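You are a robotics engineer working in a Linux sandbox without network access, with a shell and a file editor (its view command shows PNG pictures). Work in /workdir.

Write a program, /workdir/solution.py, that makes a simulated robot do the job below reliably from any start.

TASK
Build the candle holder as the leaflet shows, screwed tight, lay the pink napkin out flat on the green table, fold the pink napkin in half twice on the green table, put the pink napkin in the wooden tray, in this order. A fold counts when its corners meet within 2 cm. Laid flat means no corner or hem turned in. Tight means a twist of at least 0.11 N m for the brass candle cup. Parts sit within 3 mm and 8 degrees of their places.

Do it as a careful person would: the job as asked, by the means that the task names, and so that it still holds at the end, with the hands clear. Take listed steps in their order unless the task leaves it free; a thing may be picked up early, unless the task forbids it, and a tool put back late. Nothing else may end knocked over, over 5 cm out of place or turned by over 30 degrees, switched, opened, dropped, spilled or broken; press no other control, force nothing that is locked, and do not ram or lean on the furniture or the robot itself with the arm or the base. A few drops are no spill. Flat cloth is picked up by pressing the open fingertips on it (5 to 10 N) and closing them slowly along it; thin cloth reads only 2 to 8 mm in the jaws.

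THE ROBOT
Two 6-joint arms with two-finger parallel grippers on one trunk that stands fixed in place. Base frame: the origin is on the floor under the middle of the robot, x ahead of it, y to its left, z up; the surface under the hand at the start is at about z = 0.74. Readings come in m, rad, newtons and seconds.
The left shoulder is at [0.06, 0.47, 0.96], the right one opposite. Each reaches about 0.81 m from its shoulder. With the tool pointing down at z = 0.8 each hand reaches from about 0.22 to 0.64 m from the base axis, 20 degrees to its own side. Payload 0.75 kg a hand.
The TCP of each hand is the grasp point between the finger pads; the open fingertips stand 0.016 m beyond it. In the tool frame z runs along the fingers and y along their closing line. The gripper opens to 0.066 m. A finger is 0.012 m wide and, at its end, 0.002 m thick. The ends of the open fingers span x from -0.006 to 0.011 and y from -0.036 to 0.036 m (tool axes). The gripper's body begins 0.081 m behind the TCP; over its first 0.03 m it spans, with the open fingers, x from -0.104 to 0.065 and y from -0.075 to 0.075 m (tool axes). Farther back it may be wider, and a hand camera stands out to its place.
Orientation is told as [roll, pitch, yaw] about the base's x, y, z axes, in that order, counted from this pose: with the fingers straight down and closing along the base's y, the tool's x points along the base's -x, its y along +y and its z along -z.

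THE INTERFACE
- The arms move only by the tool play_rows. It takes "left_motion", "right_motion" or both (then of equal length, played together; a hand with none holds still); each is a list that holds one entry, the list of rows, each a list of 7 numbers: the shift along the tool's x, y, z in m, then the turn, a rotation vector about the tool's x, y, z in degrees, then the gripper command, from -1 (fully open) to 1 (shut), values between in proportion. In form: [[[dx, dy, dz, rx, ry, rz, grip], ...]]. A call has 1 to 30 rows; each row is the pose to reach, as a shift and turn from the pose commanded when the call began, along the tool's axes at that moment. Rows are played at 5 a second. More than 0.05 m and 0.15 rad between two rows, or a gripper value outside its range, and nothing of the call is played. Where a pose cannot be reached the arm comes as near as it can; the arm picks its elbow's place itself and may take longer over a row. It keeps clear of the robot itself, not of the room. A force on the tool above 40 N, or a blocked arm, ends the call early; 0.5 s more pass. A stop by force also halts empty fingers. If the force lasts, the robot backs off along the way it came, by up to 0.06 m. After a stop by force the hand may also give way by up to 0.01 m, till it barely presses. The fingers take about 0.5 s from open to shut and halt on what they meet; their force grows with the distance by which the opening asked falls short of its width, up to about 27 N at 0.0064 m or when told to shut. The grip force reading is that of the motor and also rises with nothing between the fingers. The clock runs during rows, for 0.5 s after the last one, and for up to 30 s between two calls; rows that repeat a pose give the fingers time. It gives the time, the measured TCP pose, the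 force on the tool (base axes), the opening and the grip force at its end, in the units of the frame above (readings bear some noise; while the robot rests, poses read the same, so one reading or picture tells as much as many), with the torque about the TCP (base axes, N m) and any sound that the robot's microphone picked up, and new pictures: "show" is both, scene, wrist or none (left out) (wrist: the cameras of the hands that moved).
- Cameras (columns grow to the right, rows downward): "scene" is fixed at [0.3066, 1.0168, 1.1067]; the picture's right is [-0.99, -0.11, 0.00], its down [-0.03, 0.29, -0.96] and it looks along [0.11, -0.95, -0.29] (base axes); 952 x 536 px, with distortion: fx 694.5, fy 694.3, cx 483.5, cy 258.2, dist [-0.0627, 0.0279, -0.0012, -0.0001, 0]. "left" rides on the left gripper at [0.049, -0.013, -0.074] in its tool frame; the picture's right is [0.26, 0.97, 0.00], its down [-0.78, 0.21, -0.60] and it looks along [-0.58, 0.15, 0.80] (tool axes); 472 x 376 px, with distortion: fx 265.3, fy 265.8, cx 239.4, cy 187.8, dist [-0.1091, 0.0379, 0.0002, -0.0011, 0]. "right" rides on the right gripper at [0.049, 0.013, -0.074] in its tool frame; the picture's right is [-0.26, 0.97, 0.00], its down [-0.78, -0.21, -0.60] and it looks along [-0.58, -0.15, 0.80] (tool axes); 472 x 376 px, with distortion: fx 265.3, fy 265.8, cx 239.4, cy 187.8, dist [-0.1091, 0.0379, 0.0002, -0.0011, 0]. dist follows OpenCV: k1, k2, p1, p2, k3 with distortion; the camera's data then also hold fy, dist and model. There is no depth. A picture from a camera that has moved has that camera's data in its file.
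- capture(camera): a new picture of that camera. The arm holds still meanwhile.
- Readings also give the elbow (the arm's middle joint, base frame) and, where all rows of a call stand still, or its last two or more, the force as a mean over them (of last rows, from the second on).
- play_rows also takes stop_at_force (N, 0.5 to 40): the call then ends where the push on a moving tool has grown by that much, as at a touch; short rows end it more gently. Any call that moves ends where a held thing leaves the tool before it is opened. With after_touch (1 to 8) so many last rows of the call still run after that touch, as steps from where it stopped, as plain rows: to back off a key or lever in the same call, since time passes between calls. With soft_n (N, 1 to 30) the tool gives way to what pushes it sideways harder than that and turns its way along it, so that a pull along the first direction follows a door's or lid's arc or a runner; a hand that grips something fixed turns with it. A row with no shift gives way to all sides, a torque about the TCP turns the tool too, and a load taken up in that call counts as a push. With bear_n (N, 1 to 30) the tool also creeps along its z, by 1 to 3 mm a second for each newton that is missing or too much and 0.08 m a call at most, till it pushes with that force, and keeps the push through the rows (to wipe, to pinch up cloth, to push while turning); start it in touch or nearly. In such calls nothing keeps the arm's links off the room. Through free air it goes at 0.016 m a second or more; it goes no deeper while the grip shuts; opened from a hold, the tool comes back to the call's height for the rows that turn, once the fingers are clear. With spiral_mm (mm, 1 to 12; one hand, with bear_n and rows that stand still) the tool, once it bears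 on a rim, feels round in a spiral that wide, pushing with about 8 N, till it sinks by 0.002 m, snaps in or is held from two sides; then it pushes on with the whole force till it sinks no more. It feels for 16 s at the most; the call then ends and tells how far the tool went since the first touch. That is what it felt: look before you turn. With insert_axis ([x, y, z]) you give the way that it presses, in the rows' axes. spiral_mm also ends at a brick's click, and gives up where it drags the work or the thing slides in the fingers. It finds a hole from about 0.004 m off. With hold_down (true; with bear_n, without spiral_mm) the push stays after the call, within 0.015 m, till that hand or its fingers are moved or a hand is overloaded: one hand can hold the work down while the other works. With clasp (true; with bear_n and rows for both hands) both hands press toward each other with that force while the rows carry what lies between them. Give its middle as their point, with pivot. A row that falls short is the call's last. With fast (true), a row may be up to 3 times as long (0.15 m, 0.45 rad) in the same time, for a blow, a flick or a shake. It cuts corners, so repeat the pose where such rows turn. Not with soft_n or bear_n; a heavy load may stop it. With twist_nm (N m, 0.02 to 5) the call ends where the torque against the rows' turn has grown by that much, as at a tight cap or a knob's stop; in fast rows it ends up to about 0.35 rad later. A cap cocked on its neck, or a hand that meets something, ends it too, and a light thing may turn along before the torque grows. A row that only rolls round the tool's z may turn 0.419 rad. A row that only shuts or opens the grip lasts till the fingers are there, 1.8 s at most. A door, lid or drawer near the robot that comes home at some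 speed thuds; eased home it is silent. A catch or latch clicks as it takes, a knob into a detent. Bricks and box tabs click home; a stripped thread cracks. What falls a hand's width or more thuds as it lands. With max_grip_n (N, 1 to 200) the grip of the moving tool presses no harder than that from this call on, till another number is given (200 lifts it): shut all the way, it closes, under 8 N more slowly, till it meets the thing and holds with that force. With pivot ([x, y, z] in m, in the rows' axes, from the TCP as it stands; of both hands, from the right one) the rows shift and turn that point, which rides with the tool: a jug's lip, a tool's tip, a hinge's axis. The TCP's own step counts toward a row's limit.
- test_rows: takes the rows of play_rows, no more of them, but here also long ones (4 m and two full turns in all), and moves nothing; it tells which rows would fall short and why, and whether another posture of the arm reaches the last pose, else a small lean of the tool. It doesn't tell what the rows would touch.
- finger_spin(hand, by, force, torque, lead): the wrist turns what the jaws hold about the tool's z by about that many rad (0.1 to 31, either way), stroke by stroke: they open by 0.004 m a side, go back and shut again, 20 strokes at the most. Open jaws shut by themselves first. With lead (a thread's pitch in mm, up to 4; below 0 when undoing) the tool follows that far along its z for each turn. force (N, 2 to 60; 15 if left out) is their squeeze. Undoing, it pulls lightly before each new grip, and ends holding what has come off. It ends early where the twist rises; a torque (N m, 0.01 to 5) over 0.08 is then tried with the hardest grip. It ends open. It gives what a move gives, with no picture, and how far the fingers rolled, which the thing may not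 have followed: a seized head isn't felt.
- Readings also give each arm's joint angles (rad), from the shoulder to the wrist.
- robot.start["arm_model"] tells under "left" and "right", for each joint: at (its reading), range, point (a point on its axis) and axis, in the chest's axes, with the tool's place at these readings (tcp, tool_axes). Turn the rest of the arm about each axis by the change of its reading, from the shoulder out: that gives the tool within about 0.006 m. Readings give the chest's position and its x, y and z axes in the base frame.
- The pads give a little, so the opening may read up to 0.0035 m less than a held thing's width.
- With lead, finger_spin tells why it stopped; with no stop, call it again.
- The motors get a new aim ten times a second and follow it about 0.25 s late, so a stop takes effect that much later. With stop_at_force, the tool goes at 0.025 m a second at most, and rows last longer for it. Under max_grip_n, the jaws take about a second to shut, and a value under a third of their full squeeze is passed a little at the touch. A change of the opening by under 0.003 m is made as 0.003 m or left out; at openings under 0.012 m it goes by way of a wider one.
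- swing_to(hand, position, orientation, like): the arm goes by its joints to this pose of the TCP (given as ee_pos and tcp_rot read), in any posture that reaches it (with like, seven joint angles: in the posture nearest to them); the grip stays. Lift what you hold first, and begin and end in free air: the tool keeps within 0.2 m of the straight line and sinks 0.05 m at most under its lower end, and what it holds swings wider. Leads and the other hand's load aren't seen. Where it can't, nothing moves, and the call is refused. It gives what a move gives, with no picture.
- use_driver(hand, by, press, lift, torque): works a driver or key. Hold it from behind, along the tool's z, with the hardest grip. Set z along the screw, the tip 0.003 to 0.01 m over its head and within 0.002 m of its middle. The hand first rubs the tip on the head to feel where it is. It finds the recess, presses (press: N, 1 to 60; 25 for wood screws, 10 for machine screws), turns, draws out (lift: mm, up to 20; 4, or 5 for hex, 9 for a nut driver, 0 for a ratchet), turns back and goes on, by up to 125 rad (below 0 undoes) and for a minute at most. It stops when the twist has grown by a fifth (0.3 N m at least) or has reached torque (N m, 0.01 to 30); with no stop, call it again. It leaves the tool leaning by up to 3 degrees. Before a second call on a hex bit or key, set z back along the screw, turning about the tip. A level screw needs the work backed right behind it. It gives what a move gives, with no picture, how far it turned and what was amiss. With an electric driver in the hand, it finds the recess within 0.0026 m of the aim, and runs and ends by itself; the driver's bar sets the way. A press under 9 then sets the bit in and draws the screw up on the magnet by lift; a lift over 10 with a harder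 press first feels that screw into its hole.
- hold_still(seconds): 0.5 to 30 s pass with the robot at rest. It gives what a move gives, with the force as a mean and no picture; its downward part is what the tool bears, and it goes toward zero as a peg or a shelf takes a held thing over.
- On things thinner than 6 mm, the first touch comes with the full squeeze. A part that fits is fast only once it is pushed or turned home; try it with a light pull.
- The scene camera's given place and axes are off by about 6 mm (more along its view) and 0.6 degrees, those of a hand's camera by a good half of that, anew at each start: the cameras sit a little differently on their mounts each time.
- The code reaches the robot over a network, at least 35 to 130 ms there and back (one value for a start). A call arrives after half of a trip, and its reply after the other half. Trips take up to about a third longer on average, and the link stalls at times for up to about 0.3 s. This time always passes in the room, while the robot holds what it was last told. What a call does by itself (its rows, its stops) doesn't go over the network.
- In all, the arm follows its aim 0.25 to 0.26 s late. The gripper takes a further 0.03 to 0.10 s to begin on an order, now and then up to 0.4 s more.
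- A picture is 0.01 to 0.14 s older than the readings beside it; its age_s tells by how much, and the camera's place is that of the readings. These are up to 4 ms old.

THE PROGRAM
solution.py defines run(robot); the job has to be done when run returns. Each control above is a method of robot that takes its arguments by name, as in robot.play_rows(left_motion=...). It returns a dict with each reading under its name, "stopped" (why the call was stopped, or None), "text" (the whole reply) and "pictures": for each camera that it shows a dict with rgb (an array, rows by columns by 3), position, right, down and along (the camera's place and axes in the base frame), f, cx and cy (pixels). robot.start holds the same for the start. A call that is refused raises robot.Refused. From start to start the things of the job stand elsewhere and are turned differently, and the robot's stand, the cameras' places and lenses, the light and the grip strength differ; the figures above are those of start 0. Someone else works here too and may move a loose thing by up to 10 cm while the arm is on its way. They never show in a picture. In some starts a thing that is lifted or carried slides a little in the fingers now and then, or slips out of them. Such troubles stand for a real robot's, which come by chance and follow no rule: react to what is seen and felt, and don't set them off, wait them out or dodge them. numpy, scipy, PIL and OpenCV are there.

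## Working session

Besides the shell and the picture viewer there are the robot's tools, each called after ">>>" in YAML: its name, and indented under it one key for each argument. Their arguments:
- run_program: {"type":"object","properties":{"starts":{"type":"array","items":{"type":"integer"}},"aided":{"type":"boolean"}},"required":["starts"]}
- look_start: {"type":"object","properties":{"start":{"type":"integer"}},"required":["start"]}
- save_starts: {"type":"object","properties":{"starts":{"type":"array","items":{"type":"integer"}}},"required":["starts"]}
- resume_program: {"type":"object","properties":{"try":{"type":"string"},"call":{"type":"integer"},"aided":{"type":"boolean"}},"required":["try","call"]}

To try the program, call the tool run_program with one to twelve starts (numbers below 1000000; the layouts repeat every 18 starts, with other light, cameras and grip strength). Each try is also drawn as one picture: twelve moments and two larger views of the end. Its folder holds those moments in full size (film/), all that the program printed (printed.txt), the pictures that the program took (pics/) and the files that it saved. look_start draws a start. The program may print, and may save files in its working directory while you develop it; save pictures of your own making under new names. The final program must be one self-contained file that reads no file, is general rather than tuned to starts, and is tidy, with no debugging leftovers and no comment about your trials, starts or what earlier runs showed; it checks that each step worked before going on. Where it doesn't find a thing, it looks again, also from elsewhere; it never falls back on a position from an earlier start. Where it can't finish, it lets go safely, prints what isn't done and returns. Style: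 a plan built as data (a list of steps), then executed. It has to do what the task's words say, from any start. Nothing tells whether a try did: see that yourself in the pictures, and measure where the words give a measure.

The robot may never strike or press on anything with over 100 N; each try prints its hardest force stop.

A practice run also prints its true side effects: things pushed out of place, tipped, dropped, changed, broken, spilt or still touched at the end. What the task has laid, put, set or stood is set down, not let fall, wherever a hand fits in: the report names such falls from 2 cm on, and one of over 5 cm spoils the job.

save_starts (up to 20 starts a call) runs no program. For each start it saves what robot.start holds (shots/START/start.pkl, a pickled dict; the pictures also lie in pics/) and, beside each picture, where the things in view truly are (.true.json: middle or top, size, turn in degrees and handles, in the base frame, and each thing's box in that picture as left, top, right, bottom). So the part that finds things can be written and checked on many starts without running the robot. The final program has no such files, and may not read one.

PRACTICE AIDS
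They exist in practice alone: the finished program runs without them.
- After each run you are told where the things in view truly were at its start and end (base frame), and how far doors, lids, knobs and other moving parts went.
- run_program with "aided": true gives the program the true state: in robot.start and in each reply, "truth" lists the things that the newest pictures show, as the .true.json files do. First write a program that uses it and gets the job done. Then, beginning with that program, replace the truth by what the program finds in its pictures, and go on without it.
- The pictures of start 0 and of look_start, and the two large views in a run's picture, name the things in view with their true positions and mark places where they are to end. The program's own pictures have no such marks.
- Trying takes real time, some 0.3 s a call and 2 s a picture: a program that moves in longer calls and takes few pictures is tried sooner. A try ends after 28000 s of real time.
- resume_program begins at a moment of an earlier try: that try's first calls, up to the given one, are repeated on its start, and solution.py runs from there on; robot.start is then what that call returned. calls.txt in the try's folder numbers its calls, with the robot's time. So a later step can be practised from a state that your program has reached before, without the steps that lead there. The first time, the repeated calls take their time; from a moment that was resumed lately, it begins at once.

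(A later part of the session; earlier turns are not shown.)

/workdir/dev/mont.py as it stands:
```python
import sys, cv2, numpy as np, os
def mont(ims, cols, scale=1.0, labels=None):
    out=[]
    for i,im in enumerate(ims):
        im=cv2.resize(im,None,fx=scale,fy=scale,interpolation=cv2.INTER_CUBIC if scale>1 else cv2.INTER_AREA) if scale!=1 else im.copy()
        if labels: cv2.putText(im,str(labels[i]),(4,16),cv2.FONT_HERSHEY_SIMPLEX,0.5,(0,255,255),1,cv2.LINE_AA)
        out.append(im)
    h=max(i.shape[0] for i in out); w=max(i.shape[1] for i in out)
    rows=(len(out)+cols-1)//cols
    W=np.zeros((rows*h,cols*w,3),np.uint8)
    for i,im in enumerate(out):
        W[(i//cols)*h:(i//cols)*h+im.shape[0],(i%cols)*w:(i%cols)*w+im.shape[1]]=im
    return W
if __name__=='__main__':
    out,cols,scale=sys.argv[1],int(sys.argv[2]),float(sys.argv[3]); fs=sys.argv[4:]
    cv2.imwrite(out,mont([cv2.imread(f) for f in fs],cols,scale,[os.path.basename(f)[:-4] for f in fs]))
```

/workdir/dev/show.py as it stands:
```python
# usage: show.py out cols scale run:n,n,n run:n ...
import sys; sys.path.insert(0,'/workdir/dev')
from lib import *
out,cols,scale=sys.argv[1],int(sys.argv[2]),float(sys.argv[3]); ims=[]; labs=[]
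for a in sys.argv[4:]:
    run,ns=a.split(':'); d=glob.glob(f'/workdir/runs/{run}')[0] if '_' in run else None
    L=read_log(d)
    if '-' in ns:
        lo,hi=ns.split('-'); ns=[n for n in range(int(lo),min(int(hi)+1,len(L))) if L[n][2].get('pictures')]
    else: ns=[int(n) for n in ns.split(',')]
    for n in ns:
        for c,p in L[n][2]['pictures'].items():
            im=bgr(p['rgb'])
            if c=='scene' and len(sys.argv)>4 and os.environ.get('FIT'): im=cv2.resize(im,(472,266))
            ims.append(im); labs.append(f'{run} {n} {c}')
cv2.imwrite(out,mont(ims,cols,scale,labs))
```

```bash
cd /workdir; ls; ls src dev runs; wc -l src/* dev/*.py; cat src/10_geometry.py src/20_robot.py
```

```text
__pycache__
dev
pics
runs
shots
solution.py
src
start0
v
dev:
ba.py
ba2.py
base0.py
c1.py
c2.py
c3.py
cal
cal15.pkl
cal16.pkl
cal2.pkl
cal6.pkl
camu.py
cl.py
devtools.py
e1.py
e2.py
fake.py
fr.py
layouts.py
lib.py
mk.sh
mont.py
rep.sh
show.py
t1.py
t10.py
t11.py
t12.py
t13.py
t2.py
t3.py
t4.py
t5.py
t6.py
t7.py
t8.py
t9.py
tables.pkl
x1.py
x2.py
x3.py
x4.py
x5.py

runs:
002_start0
003_start15
003_start16
003_start2
003_start6
004_start10
004_start11
004_start13
005_start10
005_start11
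005_start13
006_start1
006_start10
006_start11
006_start12
006_start13
006_start2
006_start3
006_start4
006_start6
006_start8
007_start1
007_start11
007_start13
007_start2
007_start3
007_start4
007_start6
007_start8
008_start11
009_start11
010_start11
011_start11

src:
10_geometry.py
20_robot.py
30_calibration.py
40_seeing.py
60_napkin_seeing.py
   105 src/10_geometry.py
   324 src/20_robot.py
   240 src/30_calibration.py
    96 src/40_seeing.py
    78 src/60_napkin_seeing.py
    67 dev/ba.py
    57 dev/ba2.py
    45 dev/base0.py
    39 dev/c1.py
    28 dev/c2.py
    85 dev/c3.py
     8 dev/camu.py
    74 dev/cl.py
    77 dev/devtools.py
    20 dev/e1.py
    20 dev/e2.py
    58 dev/fake.py
    34 dev/fr.py
    16 dev/layouts.py
     4 dev/lib.py
    16 dev/mont.py
    16 dev/show.py
    17 dev/t1.py
    13 dev/t10.py
    16 dev/t11.py
     6 dev/t12.py
    23 dev/t13.py
    17 dev/t2.py
     8 dev/t3.py
    23 dev/t4.py
    44 dev/t5.py
    47 dev/t6.py
    48 dev/t7.py
    12 dev/t8.py
    21 dev/t9.py
    24 dev/x1.py
    17 dev/x2.py
    23 dev/x3.py
    29 dev/x4.py
    35 dev/x5.py
  1930 total
import math

import cv2
import numpy as np

TABLE_Z = 0.74          # height of the table top
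TIP = 0.016             # the fingertips stand this far beyond the TCP
OPENING = 0.066         # widest gap of the fingers
DOWN = np.diag([-1.0, 1.0, -1.0])
UP = np.array([0.0, 0.0, 1.0])


class Failed(Exception):
    """A step could not be done."""


# --------------------------------------------------------------------------------------------
# Geometry
# --------------------------------------------------------------------------------------------

def norm(v):
    return float(np.linalg.norm(v))


def unit(v):
    return np.asarray(v, float) / max(norm(v), 1e-12)


def turn(vector):
    """Rotation matrix of a rotation vector."""
    return cv2.Rodrigues(np.array(vector, float))[0]


def turn_of(matrix):
    """Rotation vector of a rotation matrix."""
    skew = np.array([matrix[2, 1] - matrix[1, 2], matrix[0, 2] - matrix[2, 0], matrix[1, 0] - matrix[0, 1]]) / 2
    cosine = (np.trace(matrix) - 1) / 2
    if cosine < -0.99:
        return cv2.Rodrigues(np.array(matrix))[0].ravel()
    return unit(skew) * math.atan2(norm(skew), cosine)


def wrap(angle):
    return (angle + math.pi) % (2 * math.pi) - math.pi


def heading(v):
    return math.atan2(v[1], v[0])


def toward(angle):
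    return np.array([math.cos(angle), math.sin(angle)])


def across(v):
    """The plane vector turned a quarter turn to the left."""
    return np.array([-v[1], v[0]])


def at(xy, height=0.0):
    """The point at this height over the table."""
    return np.array([xy[0], xy[1], TABLE_Z + height])


def attitude(yaw, lean=0.0):
    """Tool orientation: fingers down, closing across the heading yaw, their tips leaning out along it."""
    return turn(UP * yaw) @ turn([0, -lean, 0]) @ DOWN


def yaw_of(rot):
    return heading(rot[:2, 1]) - math.pi / 2


def between(a, b, share):
    """The pose a share of the way from pose a to pose b."""
    return a[0] + share * (b[0] - a[0]), turn(share * turn_of(b[1] @ a[1].T)) @ a[1]


class Box:
    """A box: its middle, its axes as columns, and its half sizes along them."""

    def __init__(self, middle, axes, half):
        self.middle, self.axes, self.half = np.array(middle, float), np.array(axes, float), np.array(half, float)

    def gap(self, other):
        """The widest slab that fits between the two boxes; below zero where they overlap."""
        normals = np.r_[self.axes.T, other.axes.T, np.cross(self.axes.T[:, None], other.axes.T).reshape(-1, 3)]
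        lengths = np.linalg.norm(normals, axis=1)
        normals = normals[lengths > 1e-3] / lengths[lengths > 1e-3, None]
        return float((np.abs(normals @ (other.middle - self.middle)) - np.abs(normals @ self.axes) @ self.half
                      - np.abs(normals @ other.axes) @ other.half).max())


def hand_box(pose):
    """The gripper's body and wrist, with the TCP at this pose."""
    return Box(pose[0] + pose[1] @ [-0.0195, 0, -0.135], pose[1], [0.0845, 0.075, 0.06])


STAND = Box((-0.1, 0, 0.81), np.eye(3), (0.28, 0.7, 0.03))     # the slab that carries the arms


def raised(pose, height):
    return pose[0] + UP * height, pose[1]


# --------------------------------------------------------------------------------------------
# Arms and cameras
# --------------------------------------------------------------------------------------------

class Arm:
    """One arm: its kinematics, the errors of its readings, and its last state."""

    JOINTS = [0, 1, 3, 4, 5, 6]
    UPPER_ARM = 0.306
    FOREARM = 0.3
    HAND = 0.2          # from the wrist to the TCP
    REACH = 0.588       # from the shoulder to the wrist, a little short of a stretched elbow
    SAG = np.array([0, 0.04, 0.023, 0.035, 0.05, 0])                    # rad a joint gives per metre of the hand's lever
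    GIVE = np.array([0.007, 0.0038, 0.0029, 0.012, 0.012, 0])           # rad a joint gives per N m
    STICK = np.array([0.0032, 0.0090, 0.0068, 0.001, 0.001, 0.004])     # rad a joint trails its command, for friction

    def __init__(self, name, start):
        model = start["arm_model"][name]
        self.name = name
        self.side = 1 if name == "left" else -1
        self.base = np.array(start["chest position"])
        self.axes = np.array([unit(model["axis"][j]) for j in self.JOINTS])
        self.points = np.array(model["point"])[self.JOINTS]
        self.zero = np.array(model["at"])[self.JOINTS]
        self.limits = np.array(model["range"])[self.JOINTS]
        self.tcp = np.array(model["tcp"])
        left, _, right = np.linalg.svd(np.array(model["tool_axes"]).T)
        self.tool = left @ right
        self.shoulder = self.base + self.points[1]
        self.offsets = np.zeros(6)      # true joint angles less their readings
        self.shift = np.zeros(3)        # what the whole arm stands off its told place
        self.mount = np.zeros(6)        # the camera's shift on its mount and its turn about the fingertips
        self.table = np.zeros(3)        # the table's colour in the camera
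        self.lead = np.zeros(6)         # how far each joint's command is ahead of it
        self.load = np.zeros(6)         # and how much farther, to press the tool down
        self.read(start)
        self.aim = self.q
        self.grip = grip_for(self.width)
        self.resync()

    def chain(self, q):
        """Joint axes, points on them, and the tool's position and orientation at these angles."""
        rot, pos, axes, points = np.eye(3), self.base, [], []
        for axis, point, angle in zip(self.axes, self.points, q - self.zero):
            axes.append(rot @ axis)
            points.append(rot @ point + pos)
            rot = rot @ turn(axis * angle)
            pos = points[-1] - rot @ point
        return np.array(axes), np.array(points), rot @ self.tcp + pos, rot @ self.tool

    def solve(self, pos, rot, q):
        """Joint angles near q that put the tool at this pose, or as near to it as they get."""
        for _ in range(40):
            axes, points, now_pos, now_rot = self.chain(q)
            miss = np.r_[pos - now_pos, turn_of(rot @ now_rot.T)]
            if np.abs(miss).max() < 2e-6:
                break
            jacobian = np.c_[np.cross(axes, now_pos - points), axes].T
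            step = np.linalg.solve(jacobian.T @ jacobian + 1e-5 * np.eye(6), jacobian.T @ miss)
            q = q + step * min(1.0, 0.3 / max(np.abs(step).max(), 1e-9))
            q[2] = max(q[2], self.limits[2, 0] + 0.1)
        return q

    def read(self, reply):
        roll, pitch, yaw = reply[self.name + "_tcp_rot"]
        rot = turn([0, 0, yaw]) @ turn([0, pitch, 0]) @ turn([roll, 0, 0]) @ DOWN
        self.reading = (np.array(reply[self.name + "_ee_pos"]), rot)
        self.q = self.solve(*self.reading, np.array(reply[self.name + "_joint angles"])[self.JOINTS])
        self.width = reply[self.name + "_width"]
        self.force = np.array(reply.get(self.name + "_mean force", reply[self.name + "_force"]))
        self.torque = np.array(reply[self.name + "_torque"])

    def sag(self, q):
        axes, points, tcp, tool = self.chain(q)
        return self.SAG * np.cross(axes, tcp - 0.09 * tool[:, 2] - points)[:, 2]

    def resync(self):
        """Reckon the commanded orientation, along whose axes rows are told, from the reading."""
        self.commanded = self.chain(self.q + self.sag(self.q))[3]

    @property
    def pose(self):
        """Where the tool truly is."""
        pos, rot = self.chain(self.q + self.offsets)[2:]
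        return pos + self.shift, rot

    @property
    def pos(self):
        return self.pose[0]

    @property
    def rot(self):
        return self.pose[1]

    @property
    def tip(self):
        pos, rot = self.pose
        return pos + TIP * rot[:, 2]

    def wrist_angles(self, pos, rot):
        """The forearm's roll and the wrist's pitch and roll at this pose; None if it is too far or too near."""
        line = pos - self.HAND * rot[:, 2] - self.shoulder - self.shift
        if not 0.22 < norm(line) < self.REACH:
            return None
        hinge = unit(np.cross(UP, line))
        bend = math.acos((self.FOREARM ** 2 + line @ line - self.UPPER_ARM ** 2) / (2 * self.FOREARM * norm(line)))
        forearm = turn(hinge * bend) @ unit(line)
        wrist = np.cross(forearm, rot[:, 2])
        return (math.atan2(np.cross(hinge, wrist) @ forearm, hinge @ wrist),
                math.atan2(norm(wrist), forearm @ rot[:, 2]),
                math.atan2(np.cross(wrist, rot[:, 1]) @ rot[:, 2], wrist @ rot[:, 1]))

    def reaches(self, pos, rot):
        """Whether the pose is in reach and clear of the stand, with the wrist neither straight nor near a stop."""
        angles = self.wrist_angles(pos, rot)
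        if angles is None or abs(angles[0]) > 1.45 or not 0.3 < angles[1] < 2.0 or abs(angles[2]) > 2.9:
            return False
        return pos[0] > 0.36 or pos[2] > 0.9 or (pos[0] > 0.225 and hand_box((pos, rot)).gap(STAND) > 0)

    def follows(self, *path):
        """Whether every pose along these straight legs is in reach, with no wrist roll past its stop."""
        poses = [between(a, b, share) for a, b in zip(path, path[1:]) for share in np.linspace(0, 1, 7)]
        return (all(self.reaches(*pose) for pose in poses)
                and np.abs(np.diff([self.wrist_angles(*pose)[2] for pose in poses])).max() < 2)

    def bearing(self, xy):
        return heading(np.asarray(xy)[:2] - self.shoulder[:2])

    def leaning(self, tip, yaw, most=0.8):
        """The most upright pose that puts the fingertips at tip with this yaw, or None."""
        for lean in np.arange(0, most + 0.001, 0.025):
            rot = attitude(yaw, lean)
            if self.reaches(tip - TIP * rot[:, 2], rot):
                return tip - TIP * rot[:, 2], rot
        return None

    def reaching(self, tip, rot, most=1.25):
        """The pose with the fingertips at tip that is tilted least from rot, outward, to be in reach; or None."""
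        hinge = np.r_[-across(toward(self.bearing(tip))), 0]
        for tilt in np.arange(0, most + 0.001, 0.025):
            tilted = turn(hinge * tilt) @ rot
            if self.reaches(tip - TIP * tilted[:, 2], tilted):
                return tip - TIP * tilted[:, 2], tilted
        return None

    def rows(self, poses, grips, presses):
        """The rows that lead through these true poses with these downward forces.

        Each joint is led by what its friction holds back and by what it gives under the force.
        """
        q, lead, rows = self.q, self.lead, []
        start = self.chain(q + self.sag(q) + lead + self.load)[2:]
        turned_at = q + self.load
        for pose, grip, press in zip(poses, grips, presses):
            q = self.solve(pose[0] - self.shift, pose[1], q + self.offsets) - self.offsets
            axes, points, tcp, tool = self.chain(q)
            self.load = -press * self.GIVE * np.cross(axes, tcp + TIP * tool[:, 2] - points)[:, 2]
            moves = np.abs(q + self.load - turned_at) > 0.0012
            lead = np.where(moves, self.STICK * np.sign(q + self.load - turned_at), lead)
            turned_at = np.where(moves, q + self.load, turned_at)
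            pos, rot = self.chain(q + self.sag(q) + lead + self.load)[2:]
            shift = self.commanded.T @ (pos - start[0])
            swing = self.commanded.T @ turn_of(rot @ start[1].T)
            rows.append([*shift, *np.degrees(swing), grip])
        self.aim = q + lead
        return rows


def halved(rows):
    """The arms' rows, with one more put in wherever a step would be too long."""
    table = np.array(list(rows.values()))
    steps = np.diff(table[..., :6], axis=1, prepend=0)
    long = ((np.linalg.norm(steps[..., :3], axis=2) > 0.049) | (np.linalg.norm(steps[..., 3:], axis=2) > 8.4)).any(0)
    middles = table - np.pad(steps, ((0, 0), (0, 0), (0, 1))) / 2
    return dict(zip(rows, np.insert(table, np.flatnonzero(long), middles[:, long], axis=1)))


def grip_for(width):
    """The gripper command for this gap."""
    return float(np.clip(1 - 2 * width / OPENING, -1, 1))


class View:
    """A picture with its camera. The place of a hand's camera follows that arm's calibration."""

    def __init__(self, picture, arm=None):
        self.rgb = np.ascontiguousarray(picture["rgb"])
        self.size = np.array(self.rgb.shape[1::-1])
        self.matrix = np.array([[picture["f"], 0, picture["cx"]],
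                                [0, picture.get("fy", picture["f"]), picture["cy"]], [0, 0, 1.0]])
        self.dist = np.array(picture.get("dist", np.zeros(5)), float)
        left, _, right = np.linalg.svd(np.stack([picture[k] for k in ("right", "down", "along")], 1))
        self.told = (np.array(picture["position"], float), left @ right)
        self.arm = arm
        if arm:
            self.joints = arm.chain(arm.q)
            self.width = arm.width
        self.place()

    def placed(self, offsets, mount):
        """The camera's pose, given these errors of the joints and of its mount."""
        axes, points, tcp, tool = self.joints
        tip, twist = tcp + TIP * tool[:, 2], turn(tool @ mount[3:])
        pos, rot = tip + twist @ (self.told[0] - tip) + tool @ mount[:3], twist @ self.told[1]
        for j in range(5, -1, -1):
            swing = turn(axes[j] * offsets[j])
            pos, rot = points[j] + swing @ (pos - points[j]), swing @ rot
        return pos + self.arm.shift, rot

    def place(self):
        arm = self.arm
        self.pos, self.rot = self.placed(arm.offsets, arm.mount) if arm else self.told

    def project(self, points):
        """Pixels of base-frame points; far outside the picture for what the camera cannot see."""
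        local = (np.asarray(points, float) - self.pos) @ self.rot
        flat = local[..., :2] / np.maximum(local[..., 2:], 1e-6)
        x, y = flat[..., 0], flat[..., 1]
        r2 = np.minimum(x * x + y * y, 4.0)
        k1, k2, p1, p2, k3 = self.dist
        gain = 1 + r2 * (k1 + r2 * (k2 + r2 * k3))
        u = x * gain + 2 * p1 * x * y + p2 * (r2 + 2 * x * x)
        v = y * gain + p1 * (r2 + 2 * y * y) + 2 * p2 * x * y
        pixels = np.stack([u, v], -1) * np.diag(self.matrix)[:2] + self.matrix[:2, 2]
        return np.where(r2[..., None] < 4.0, pixels, -1e4)

    def local_rays(self, pixels):
        pixels = np.asarray(pixels, float)
        flat = cv2.undistortPoints(pixels.reshape(-1, 1, 2), self.matrix, self.dist)[:, 0]
        rays = np.c_[flat, np.ones(len(flat))]
        return (rays / np.linalg.norm(rays, axis=1, keepdims=True)).reshape(*pixels.shape[:-1], 3)

    def rays(self, pixels):
        return self.local_rays(pixels) @ self.rot.T

    def ground(self, pixels, height=0.0):
        """Where the rays of these pixels meet the level at this height over the table."""
        rays = self.rays(pixels)
        return self.pos + rays * ((TABLE_Z + height - self.pos[2]) / np.minimum(rays[..., 2:], -1e-3))

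    def sample(self, image, points):
        """Values of an image of this view at the pixels of a 2-D array of points."""
        pixels = self.project(points).astype(np.float32)
        return cv2.remap(image, pixels[..., 0], pixels[..., 1], cv2.INTER_LINEAR)


class Body:
    """The robot's two arms, moved in true base-frame poses."""

    def __init__(self, robot):
        self.robot = robot
        self.left, self.right = self.arms = [Arm(name, robot.start) for name in ("left", "right")]
        self.reply = robot.start

    def take(self, reply):
        self.reply = reply
        for arm in self.arms:
            arm.read(reply)
        return reply

    def view(self, arm=None):
        """A new picture from an arm's camera, or from the scene camera."""
        name = arm.name if arm else "scene"
        return View(self.robot.capture(camera=name)["pictures"][name], arm)

    def play(self, rows, **options):
        """Play rows, given for each arm; tells why the call was stopped, or None."""
        motions = {arm.name + "_motion": [np.array(own, float).tolist()] for arm, own in rows.items()}
        stopped = self.take(self.robot.play_rows(**motions, **options))["stopped"]
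        for arm, own in rows.items():
            swing = np.radians(own[-1][3:6])
            arm.grip = own[-1][6]
            arm.commanded = arm.commanded @ turn(swing)
            if stopped and norm(swing) > 0.02:
                arm.resync()
        return stopped

    def follow(self, poses, grip=None, press=0.0, **options):
        """Move arms together through their poses, one a row. Grip and press are numbers, or lists by row."""
        total = len(next(iter(poses.values())))
        size = math.ceil(total / math.ceil(total / 24))
        for first in range(0, total, size):
            part = slice(first, first + size)
            rows = {arm: arm.rows(own[part], np.resize(arm.grip if grip is None else grip, total)[part],
                                  np.resize(press, total)[part]) for arm, own in poses.items()}
            stopped = self.play(halved(rows), **options)
            for arm in poses:
                arm.lead = np.zeros(6) if stopped else np.clip(arm.aim - arm.q, -arm.STICK, arm.STICK)
            if stopped:
                return stopped
        return None

    def move(self, paths, speed=0.2, rest=0, **options):
        """Move arms together along straight legs through their lists of poses, equal in number."""
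        poses = {arm: [] for arm in paths}
        last = {arm: arm.pose for arm in paths}
        for leg in zip(*paths.values()):
            goal = dict(zip(paths, leg))
            count = max(max(norm(goal[arm][0] - last[arm][0]) * 5 / speed,
                            norm(turn_of(goal[arm][1] @ last[arm][1].T)) / 0.11) for arm in paths)
            count = max(1, math.ceil(count))
            for arm in paths:
                poses[arm] += [between(last[arm], goal[arm], (k + 1) / count) for k in range(count)]
            last = goal
        return self.follow({arm: own + own[-1:] * rest for arm, own in poses.items()}, **options)

    def go(self, arm, *path, **options):
        return self.move({arm: path}, **options)

    def still(self, arms, grips, **options):
        """Rows that only work the fingers."""
        return self.play({arm: [[0, 0, 0, 0, 0, 0, grip] for grip in grips] for arm in arms}, **options)

    def settle(self, goals, within=0.001, tries=4):
        """Bring arms to their poses against the friction of their joints."""
        for _ in range(tries):
            off = {arm: [pose] for arm, pose in goals.items()
                   if norm(pose[0] - arm.pos) > within or norm(turn_of(pose[1] @ arm.rot.T)) > 12 * within}
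            if not off:
                return True
            self.move(off, speed=0.1)
        return False
```

```bash
cd /workdir; cat dev/cl.py; cat dev/x5.py; cat dev/mk.sh dev/rep.sh
```

```text
SKIP_CAL=True
def look(body,centre,tag=''):
    body.move({a:[(at((max(centre[0]-0.16,0.22),centre[1]+0.24*a.side),0.28),attitude(-1.2*a.side,-0.15))] for a in body.arms},grip=-1,rest=1)
    views=[body.view(a) for a in body.arms]
    n=Napkin(views,centre); t=body.robot.truth['pink napkin']
    cv2.imwrite(f'nap{body.robot.n:03d}.png',draw_napkin(n,t)); say('LOOK',tag,body.robot.n,round(n.area/SIDE**2,3),t['lies_open'],t['top_z'],t['own_corners'],[round(float(c.score),2) for c in n.corners[:4]])
    return n
def tips(tip,rot): return tip-TIP*rot[:,2]+0.003*rot[:,0]*-1, rot
def flat_pose(arm,xy,yaw,h=0.001):
    for lean in (0,0.1,-0.1,0.2,-0.2,0.3,-0.3,0.4,-0.4,0.5,-0.5,0.6,-0.6,0.7,0.8):
        p=tips(at(xy,h),attitude(yaw,lean))
        if arm.reaches(*p) and arm.reaches(*raised(p,0.04)): return p
    say('!!! unreachable',arm.name,xy,yaw)
def pinch(body,ps,gap,force=7,step=0.005):
    body.move({a:[raised(p,0.06),raised(p,0.02)] for a,p in ps.items()},grip=grip_for(gap))
    body.move({a:[raised(p,0.006)] for a,p in ps.items()},speed=0.04)
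    body.follow({a:[raised(p,0.003),p,p,p,p] for a,p in ps.items()},press=[0,0,force/2,force,force])
    f={a:a.force[2] for a in ps}; t0={a:a.tip for a in ps}
    body.still(ps,[grip_for(x) for x in np.r_[np.arange(gap-step,0.012,-step),0,0]])
    for a,p in ps.items(): aim=p[0]+TIP*p[1][:,2]; say('PINCH',a.name,'F',f[a],a.force[2],'w',a.width,'off',t0[a]-aim,a.tip-aim)
def lift(body,arms,h,**kw): body.move({a:[raised(a.pose,h)] for a in arms},**kw)
def drag(body,ps,shift,force=4,grip=1):
    body.move({a:[raised(p,0.06),raised(p,0.02)] for a,p in ps.items()},grip=grip)
    body.move({a:[raised(p,0.006)] for a,p in ps.items()},speed=0.04)
    body.follow({a:[raised(p,0.003),p,p,p] for a,p in ps.items()},press=[0,0,force/2,force])
    t0={a:a.tip for a in ps}
    body.move({a:[(p[0]+np.r_[shift[a],0],p[1])] for a,p in ps.items()},speed=0.04,press=force)
    for a,p in ps.items(): say('DRAG',a.name,a.force,a.tip-t0[a],shift[a])
    lift(body,ps,0.06,speed=0.1)
def path(*ps): return {arm:[p[arm] for p in ps] for arm in ps[0]}
def setup(robot):
    robot=Recorder(robot); body=Body(robot); dev_cal(robot,body); body.view()
    t=[t for t in pickle.load(open(f'/workdir/dev/tables.pkl','rb'))][int(dev_key(robot))%18]
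    return robot,body,t[0]-0.33,t[1]
def near_corner(n,xy): return min(n.corners,key=lambda c:norm(c.xy-np.array(xy)[:2]))
def tilt(rot,angle,axis=(0,1,0)): return turn(-np.array(axis,float)*angle)@rot
def corner_pinch(arm,c,gap,inset=0.015):
    yaw=heading(c.inward)+math.pi/2
    yaw=yaw if abs(wrap(yaw-arm.bearing(c.xy)))<math.pi/2 else yaw+math.pi
    return flat_pose(arm,c.xy+c.inward*(inset+gap/2),yaw)
def two_corners(body,n,far=True):
    t=body.robot.truth['pink napkin']['own_corners']; t=sorted(t); t=t[2:] if far else t[:2]
    return [near_corner(n,c) for c in sorted(t,key=lambda c:-c[1])]
def spread(body,ps,way,gap=0.05,more=0.025,force=4):
    """ps: upright poses on the table"""
    body.move({a:[p] for a,p in ps.items()},speed=0.05); body.follow({a:[p,p] for a,p in ps.items()},press=[force/2,force])
    w=np.r_[np.arange(0.014,gap,0.009),gap]; sh=np.r_[w/2+0.004,gap/2+more/2,gap/2+more]; w=np.r_[w,gap,gap]
    t0={a:a.tip for a in ps}
    body.follow({a:[(p[0]+np.r_[way,0]*s,p[1]) for s in sh] for a,p in ps.items()},grip=[grip_for(x) for x in w],press=force)
    for a in ps: say('DRAG spread',a.name,a.force,a.tip-t0[a],a.width)
    lift(body,ps,0.07,speed=0.1)
def quad(n):
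    """four best spread corners of the outline"""
    box=cv2.boxPoints(cv2.minAreaRect(n.rim.astype(np.float32)))
    c=np.array([n.rim[np.linalg.norm(n.rim-b,axis=1).argmin()] for b in box]); c=c[np.argsort(c[:,0])]
    near,far=c[:2][np.argsort(-c[:2,1])],c[2:][np.argsort(-c[2:,1])]
    return near[0],near[1],far[0],far[1]
def drag_pose(arm,xy,shift,yaw):
    far=xy+shift if shift[0]>0 else xy
    return tips(at(xy,0.001),arm.reaching(at(far+[0.01,0]),attitude(yaw))[1])
def pair(body,centre,angle,sep,h,tl=0.0,inward=0.0,free=True):
    """angle: heading of the normal (0: hands side by side, left at +y); tl: tips tilted along the normal"""
    n=toward(angle); s=across(n); out={}
    for a in body.arms:
        rot=tilt(attitude(heading(-s*a.side),inward),tl,np.r_[s,0]); tip=at(np.array(centre)+s*a.side*sep/2,h)
        p=a.reaching(tip,rot) if free else (tip-TIP*rot[:,2],rot)
        if p is None or not a.reaches(*p): say('!!! pair',a.name,tip); p=(tip-TIP*rot[:,2],rot)
        out[a]=(p[0]-0.003*p[1][:,0],p[1])
    return out
def rect(n):
    (cx,cy),(w,h),ang=cv2.minAreaRect(n.rim.astype(np.float32)*1000); u=toward(math.radians(ang))
    if w<h: w,h,u=h,w,across(u)
    return np.array([cx,cy])/1000,u,w/1000,h/1000
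def corners(body): body.view(); t=body.robot.truth['pink napkin']; return t['own_corners']
def run(robot):
    robot,body,front,y0=setup(robot); L,R=body.arms; y0-=0.035
    P=lambda *a,**k: pair(body,*a,**k)
    sep=0.28; xe=0.29
    body.move(path(P((0.45,y0),0,sep,0.31),P((xe+0.27,y0),0,sep,0.31)),speed=0.15,rest=2,grip=1)
    body.move(path(*[P((xe+0.27-0.27*s,y0),0,sep,0.29-0.265*s) for s in (0.1,0.25,0.5,0.75,1)]),speed=0.15)
    body.still(body.arms,[0,-0.5]); lift(body,body.arms,0.08)
    centre=np.array([0.42,y0]); n=look(body,centre,'pass1')
    a,b=two_corners(body,n); s=unit(a.xy-b.xy); nn=-across(s); sep=norm(a.xy-b.xy)-0.032
    pinch(body,P((a.xy+b.xy)/2-nn*0.096,heading(nn),sep,0.001,free=False),0.045)
    lift(body,body.arms,0.05,speed=0.1,grip=1); x0=front+0.03
    body.move(path(P((0.36,y0),0,sep,0.24),P((x0+0.01,y0),0,sep,0.235)),speed=0.12,rest=3); say('W',L.width,R.width,corners(body))
    body.move(path(P((x0+0.03,y0),0,sep,0.21),P((x0+0.10,y0),0,sep,0.15),P((x0+0.19,y0),0,sep,0.10)),speed=0.12,rest=1); say('W',corners(body))
    body.move(path(P((x0+0.165,y0),0,sep,0.07),P((x0+0.11,y0),0,sep,0.02)),speed=0.1); say('W',corners(body))
    body.still(body.arms,[0.4,0]); lift(body,body.arms,0.08)
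    n=look(body,centre,'pass2')
    for k in range(2):
        if n.area/SIDE**2>0.975: break
        nl,nr,fl,fr=quad(n); s=unit(nl-nr); way=-across(s); gl=nl+way*(SIDE+0.015)-fl; gr=nr+way*(SIDE+0.015)-fr
        gl=way*(gl@way); gr=way*(gr@way)
        drag(body,{L:drag_pose(L,fl-way*0.013-s*0.02,gl,-1.0),R:drag_pose(R,fr-way*0.013+s*0.02,gr,1.0)},{L:gl,R:gr},force=3)
        n=look(body,centre,'polish')
    nl,nr,fl,fr=quad(n); s=unit(nl+fl-nr-fr); nn=-across(s); c=(nl+nr+fl+fr)/4; sep=norm(nl+fl-nr-fr)/2-0.032
    pinch(body,P(c,heading(nn),sep,0.001,free=False),0.045)
    phi=math.radians(60); nn=toward(phi); c1=np.array([0.43,y0]); e=c1-nn*0.07
    body.move(path(P(c,0,sep,0.18),*[P(c+(e+nn*0.15-c)*k,phi*k,sep,0.18) for k in (0.25,0.5,0.75,1)]),speed=0.12,grip=1,rest=3); say('W',L.width,R.width,corners(body))
    body.move(path(P(e+nn*0.12,phi,sep,0.14,0.2),P(e,phi,sep,0.015,0.5)),speed=0.12)
    body.still(body.arms,[0.4,0]); body.move({a:[(a.pos+np.r_[-nn*0.02,0.07],a.rot)] for a in body.arms},speed=0.1)
    n=look(body,centre,'fold1'); c,u,w,h=rect(n); u=u*np.sign(u[0]); say('W rect',c,u,w,h); sep=h-0.032
    pinch(body,P(c,heading(u),sep,0.001,inward=0.5,free=False),0.045); body.view(L); body.view(R)
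    e=np.array([0.33,y0-0.04])
    body.move(path(P(c,heading(u),sep,0.18,inward=0.5),P(e+[0.15,0],0,sep,0.18,inward=0.5)),speed=0.12,grip=1,rest=3); say('W',L.width,R.width,corners(body))
    body.move(path(P(e+[0.12,0],0,sep,0.14,0.2,0.5),P(e,0,sep,0.015,0.4,0.5)),speed=0.12)
    body.still(body.arms,[0.4,0]); body.move({a:[(a.pos+np.r_[-0.015,0,0.07],a.rot)] for a in body.arms},speed=0.1)
    n=look(body,centre,'fold2'); body.view()
#!/bin/bash
cd /workdir; cat src/*.py dev/devtools.py $(for f in "$@"; do echo dev/$f; done) > solution.py; python3 -m py_compile solution.py && date
#!/bin/bash
# rep.sh RUN picspec : text + maps + pictures
cd /workdir; date; grep -E '^(PINCH|W |LOOK|DRAG|TIPS|!!)' runs/$1/dev.txt | cut -c1-220
python3 dev/mont.py v/b.png 3 0.8 runs/$1/nap*.png; FIT=1 python3 dev/show.py v/c.png 3 1.017 $1:$2; python3 -c "
import cv2,numpy as np
a=cv2.imread('v/b.png');b=cv2.imread('v/c.png');w=min(a.shape[1],b.shape[1]);cv2.imwrite('v/a.png',np.vstack([a[:,:w],b[:,:w]]))"
```

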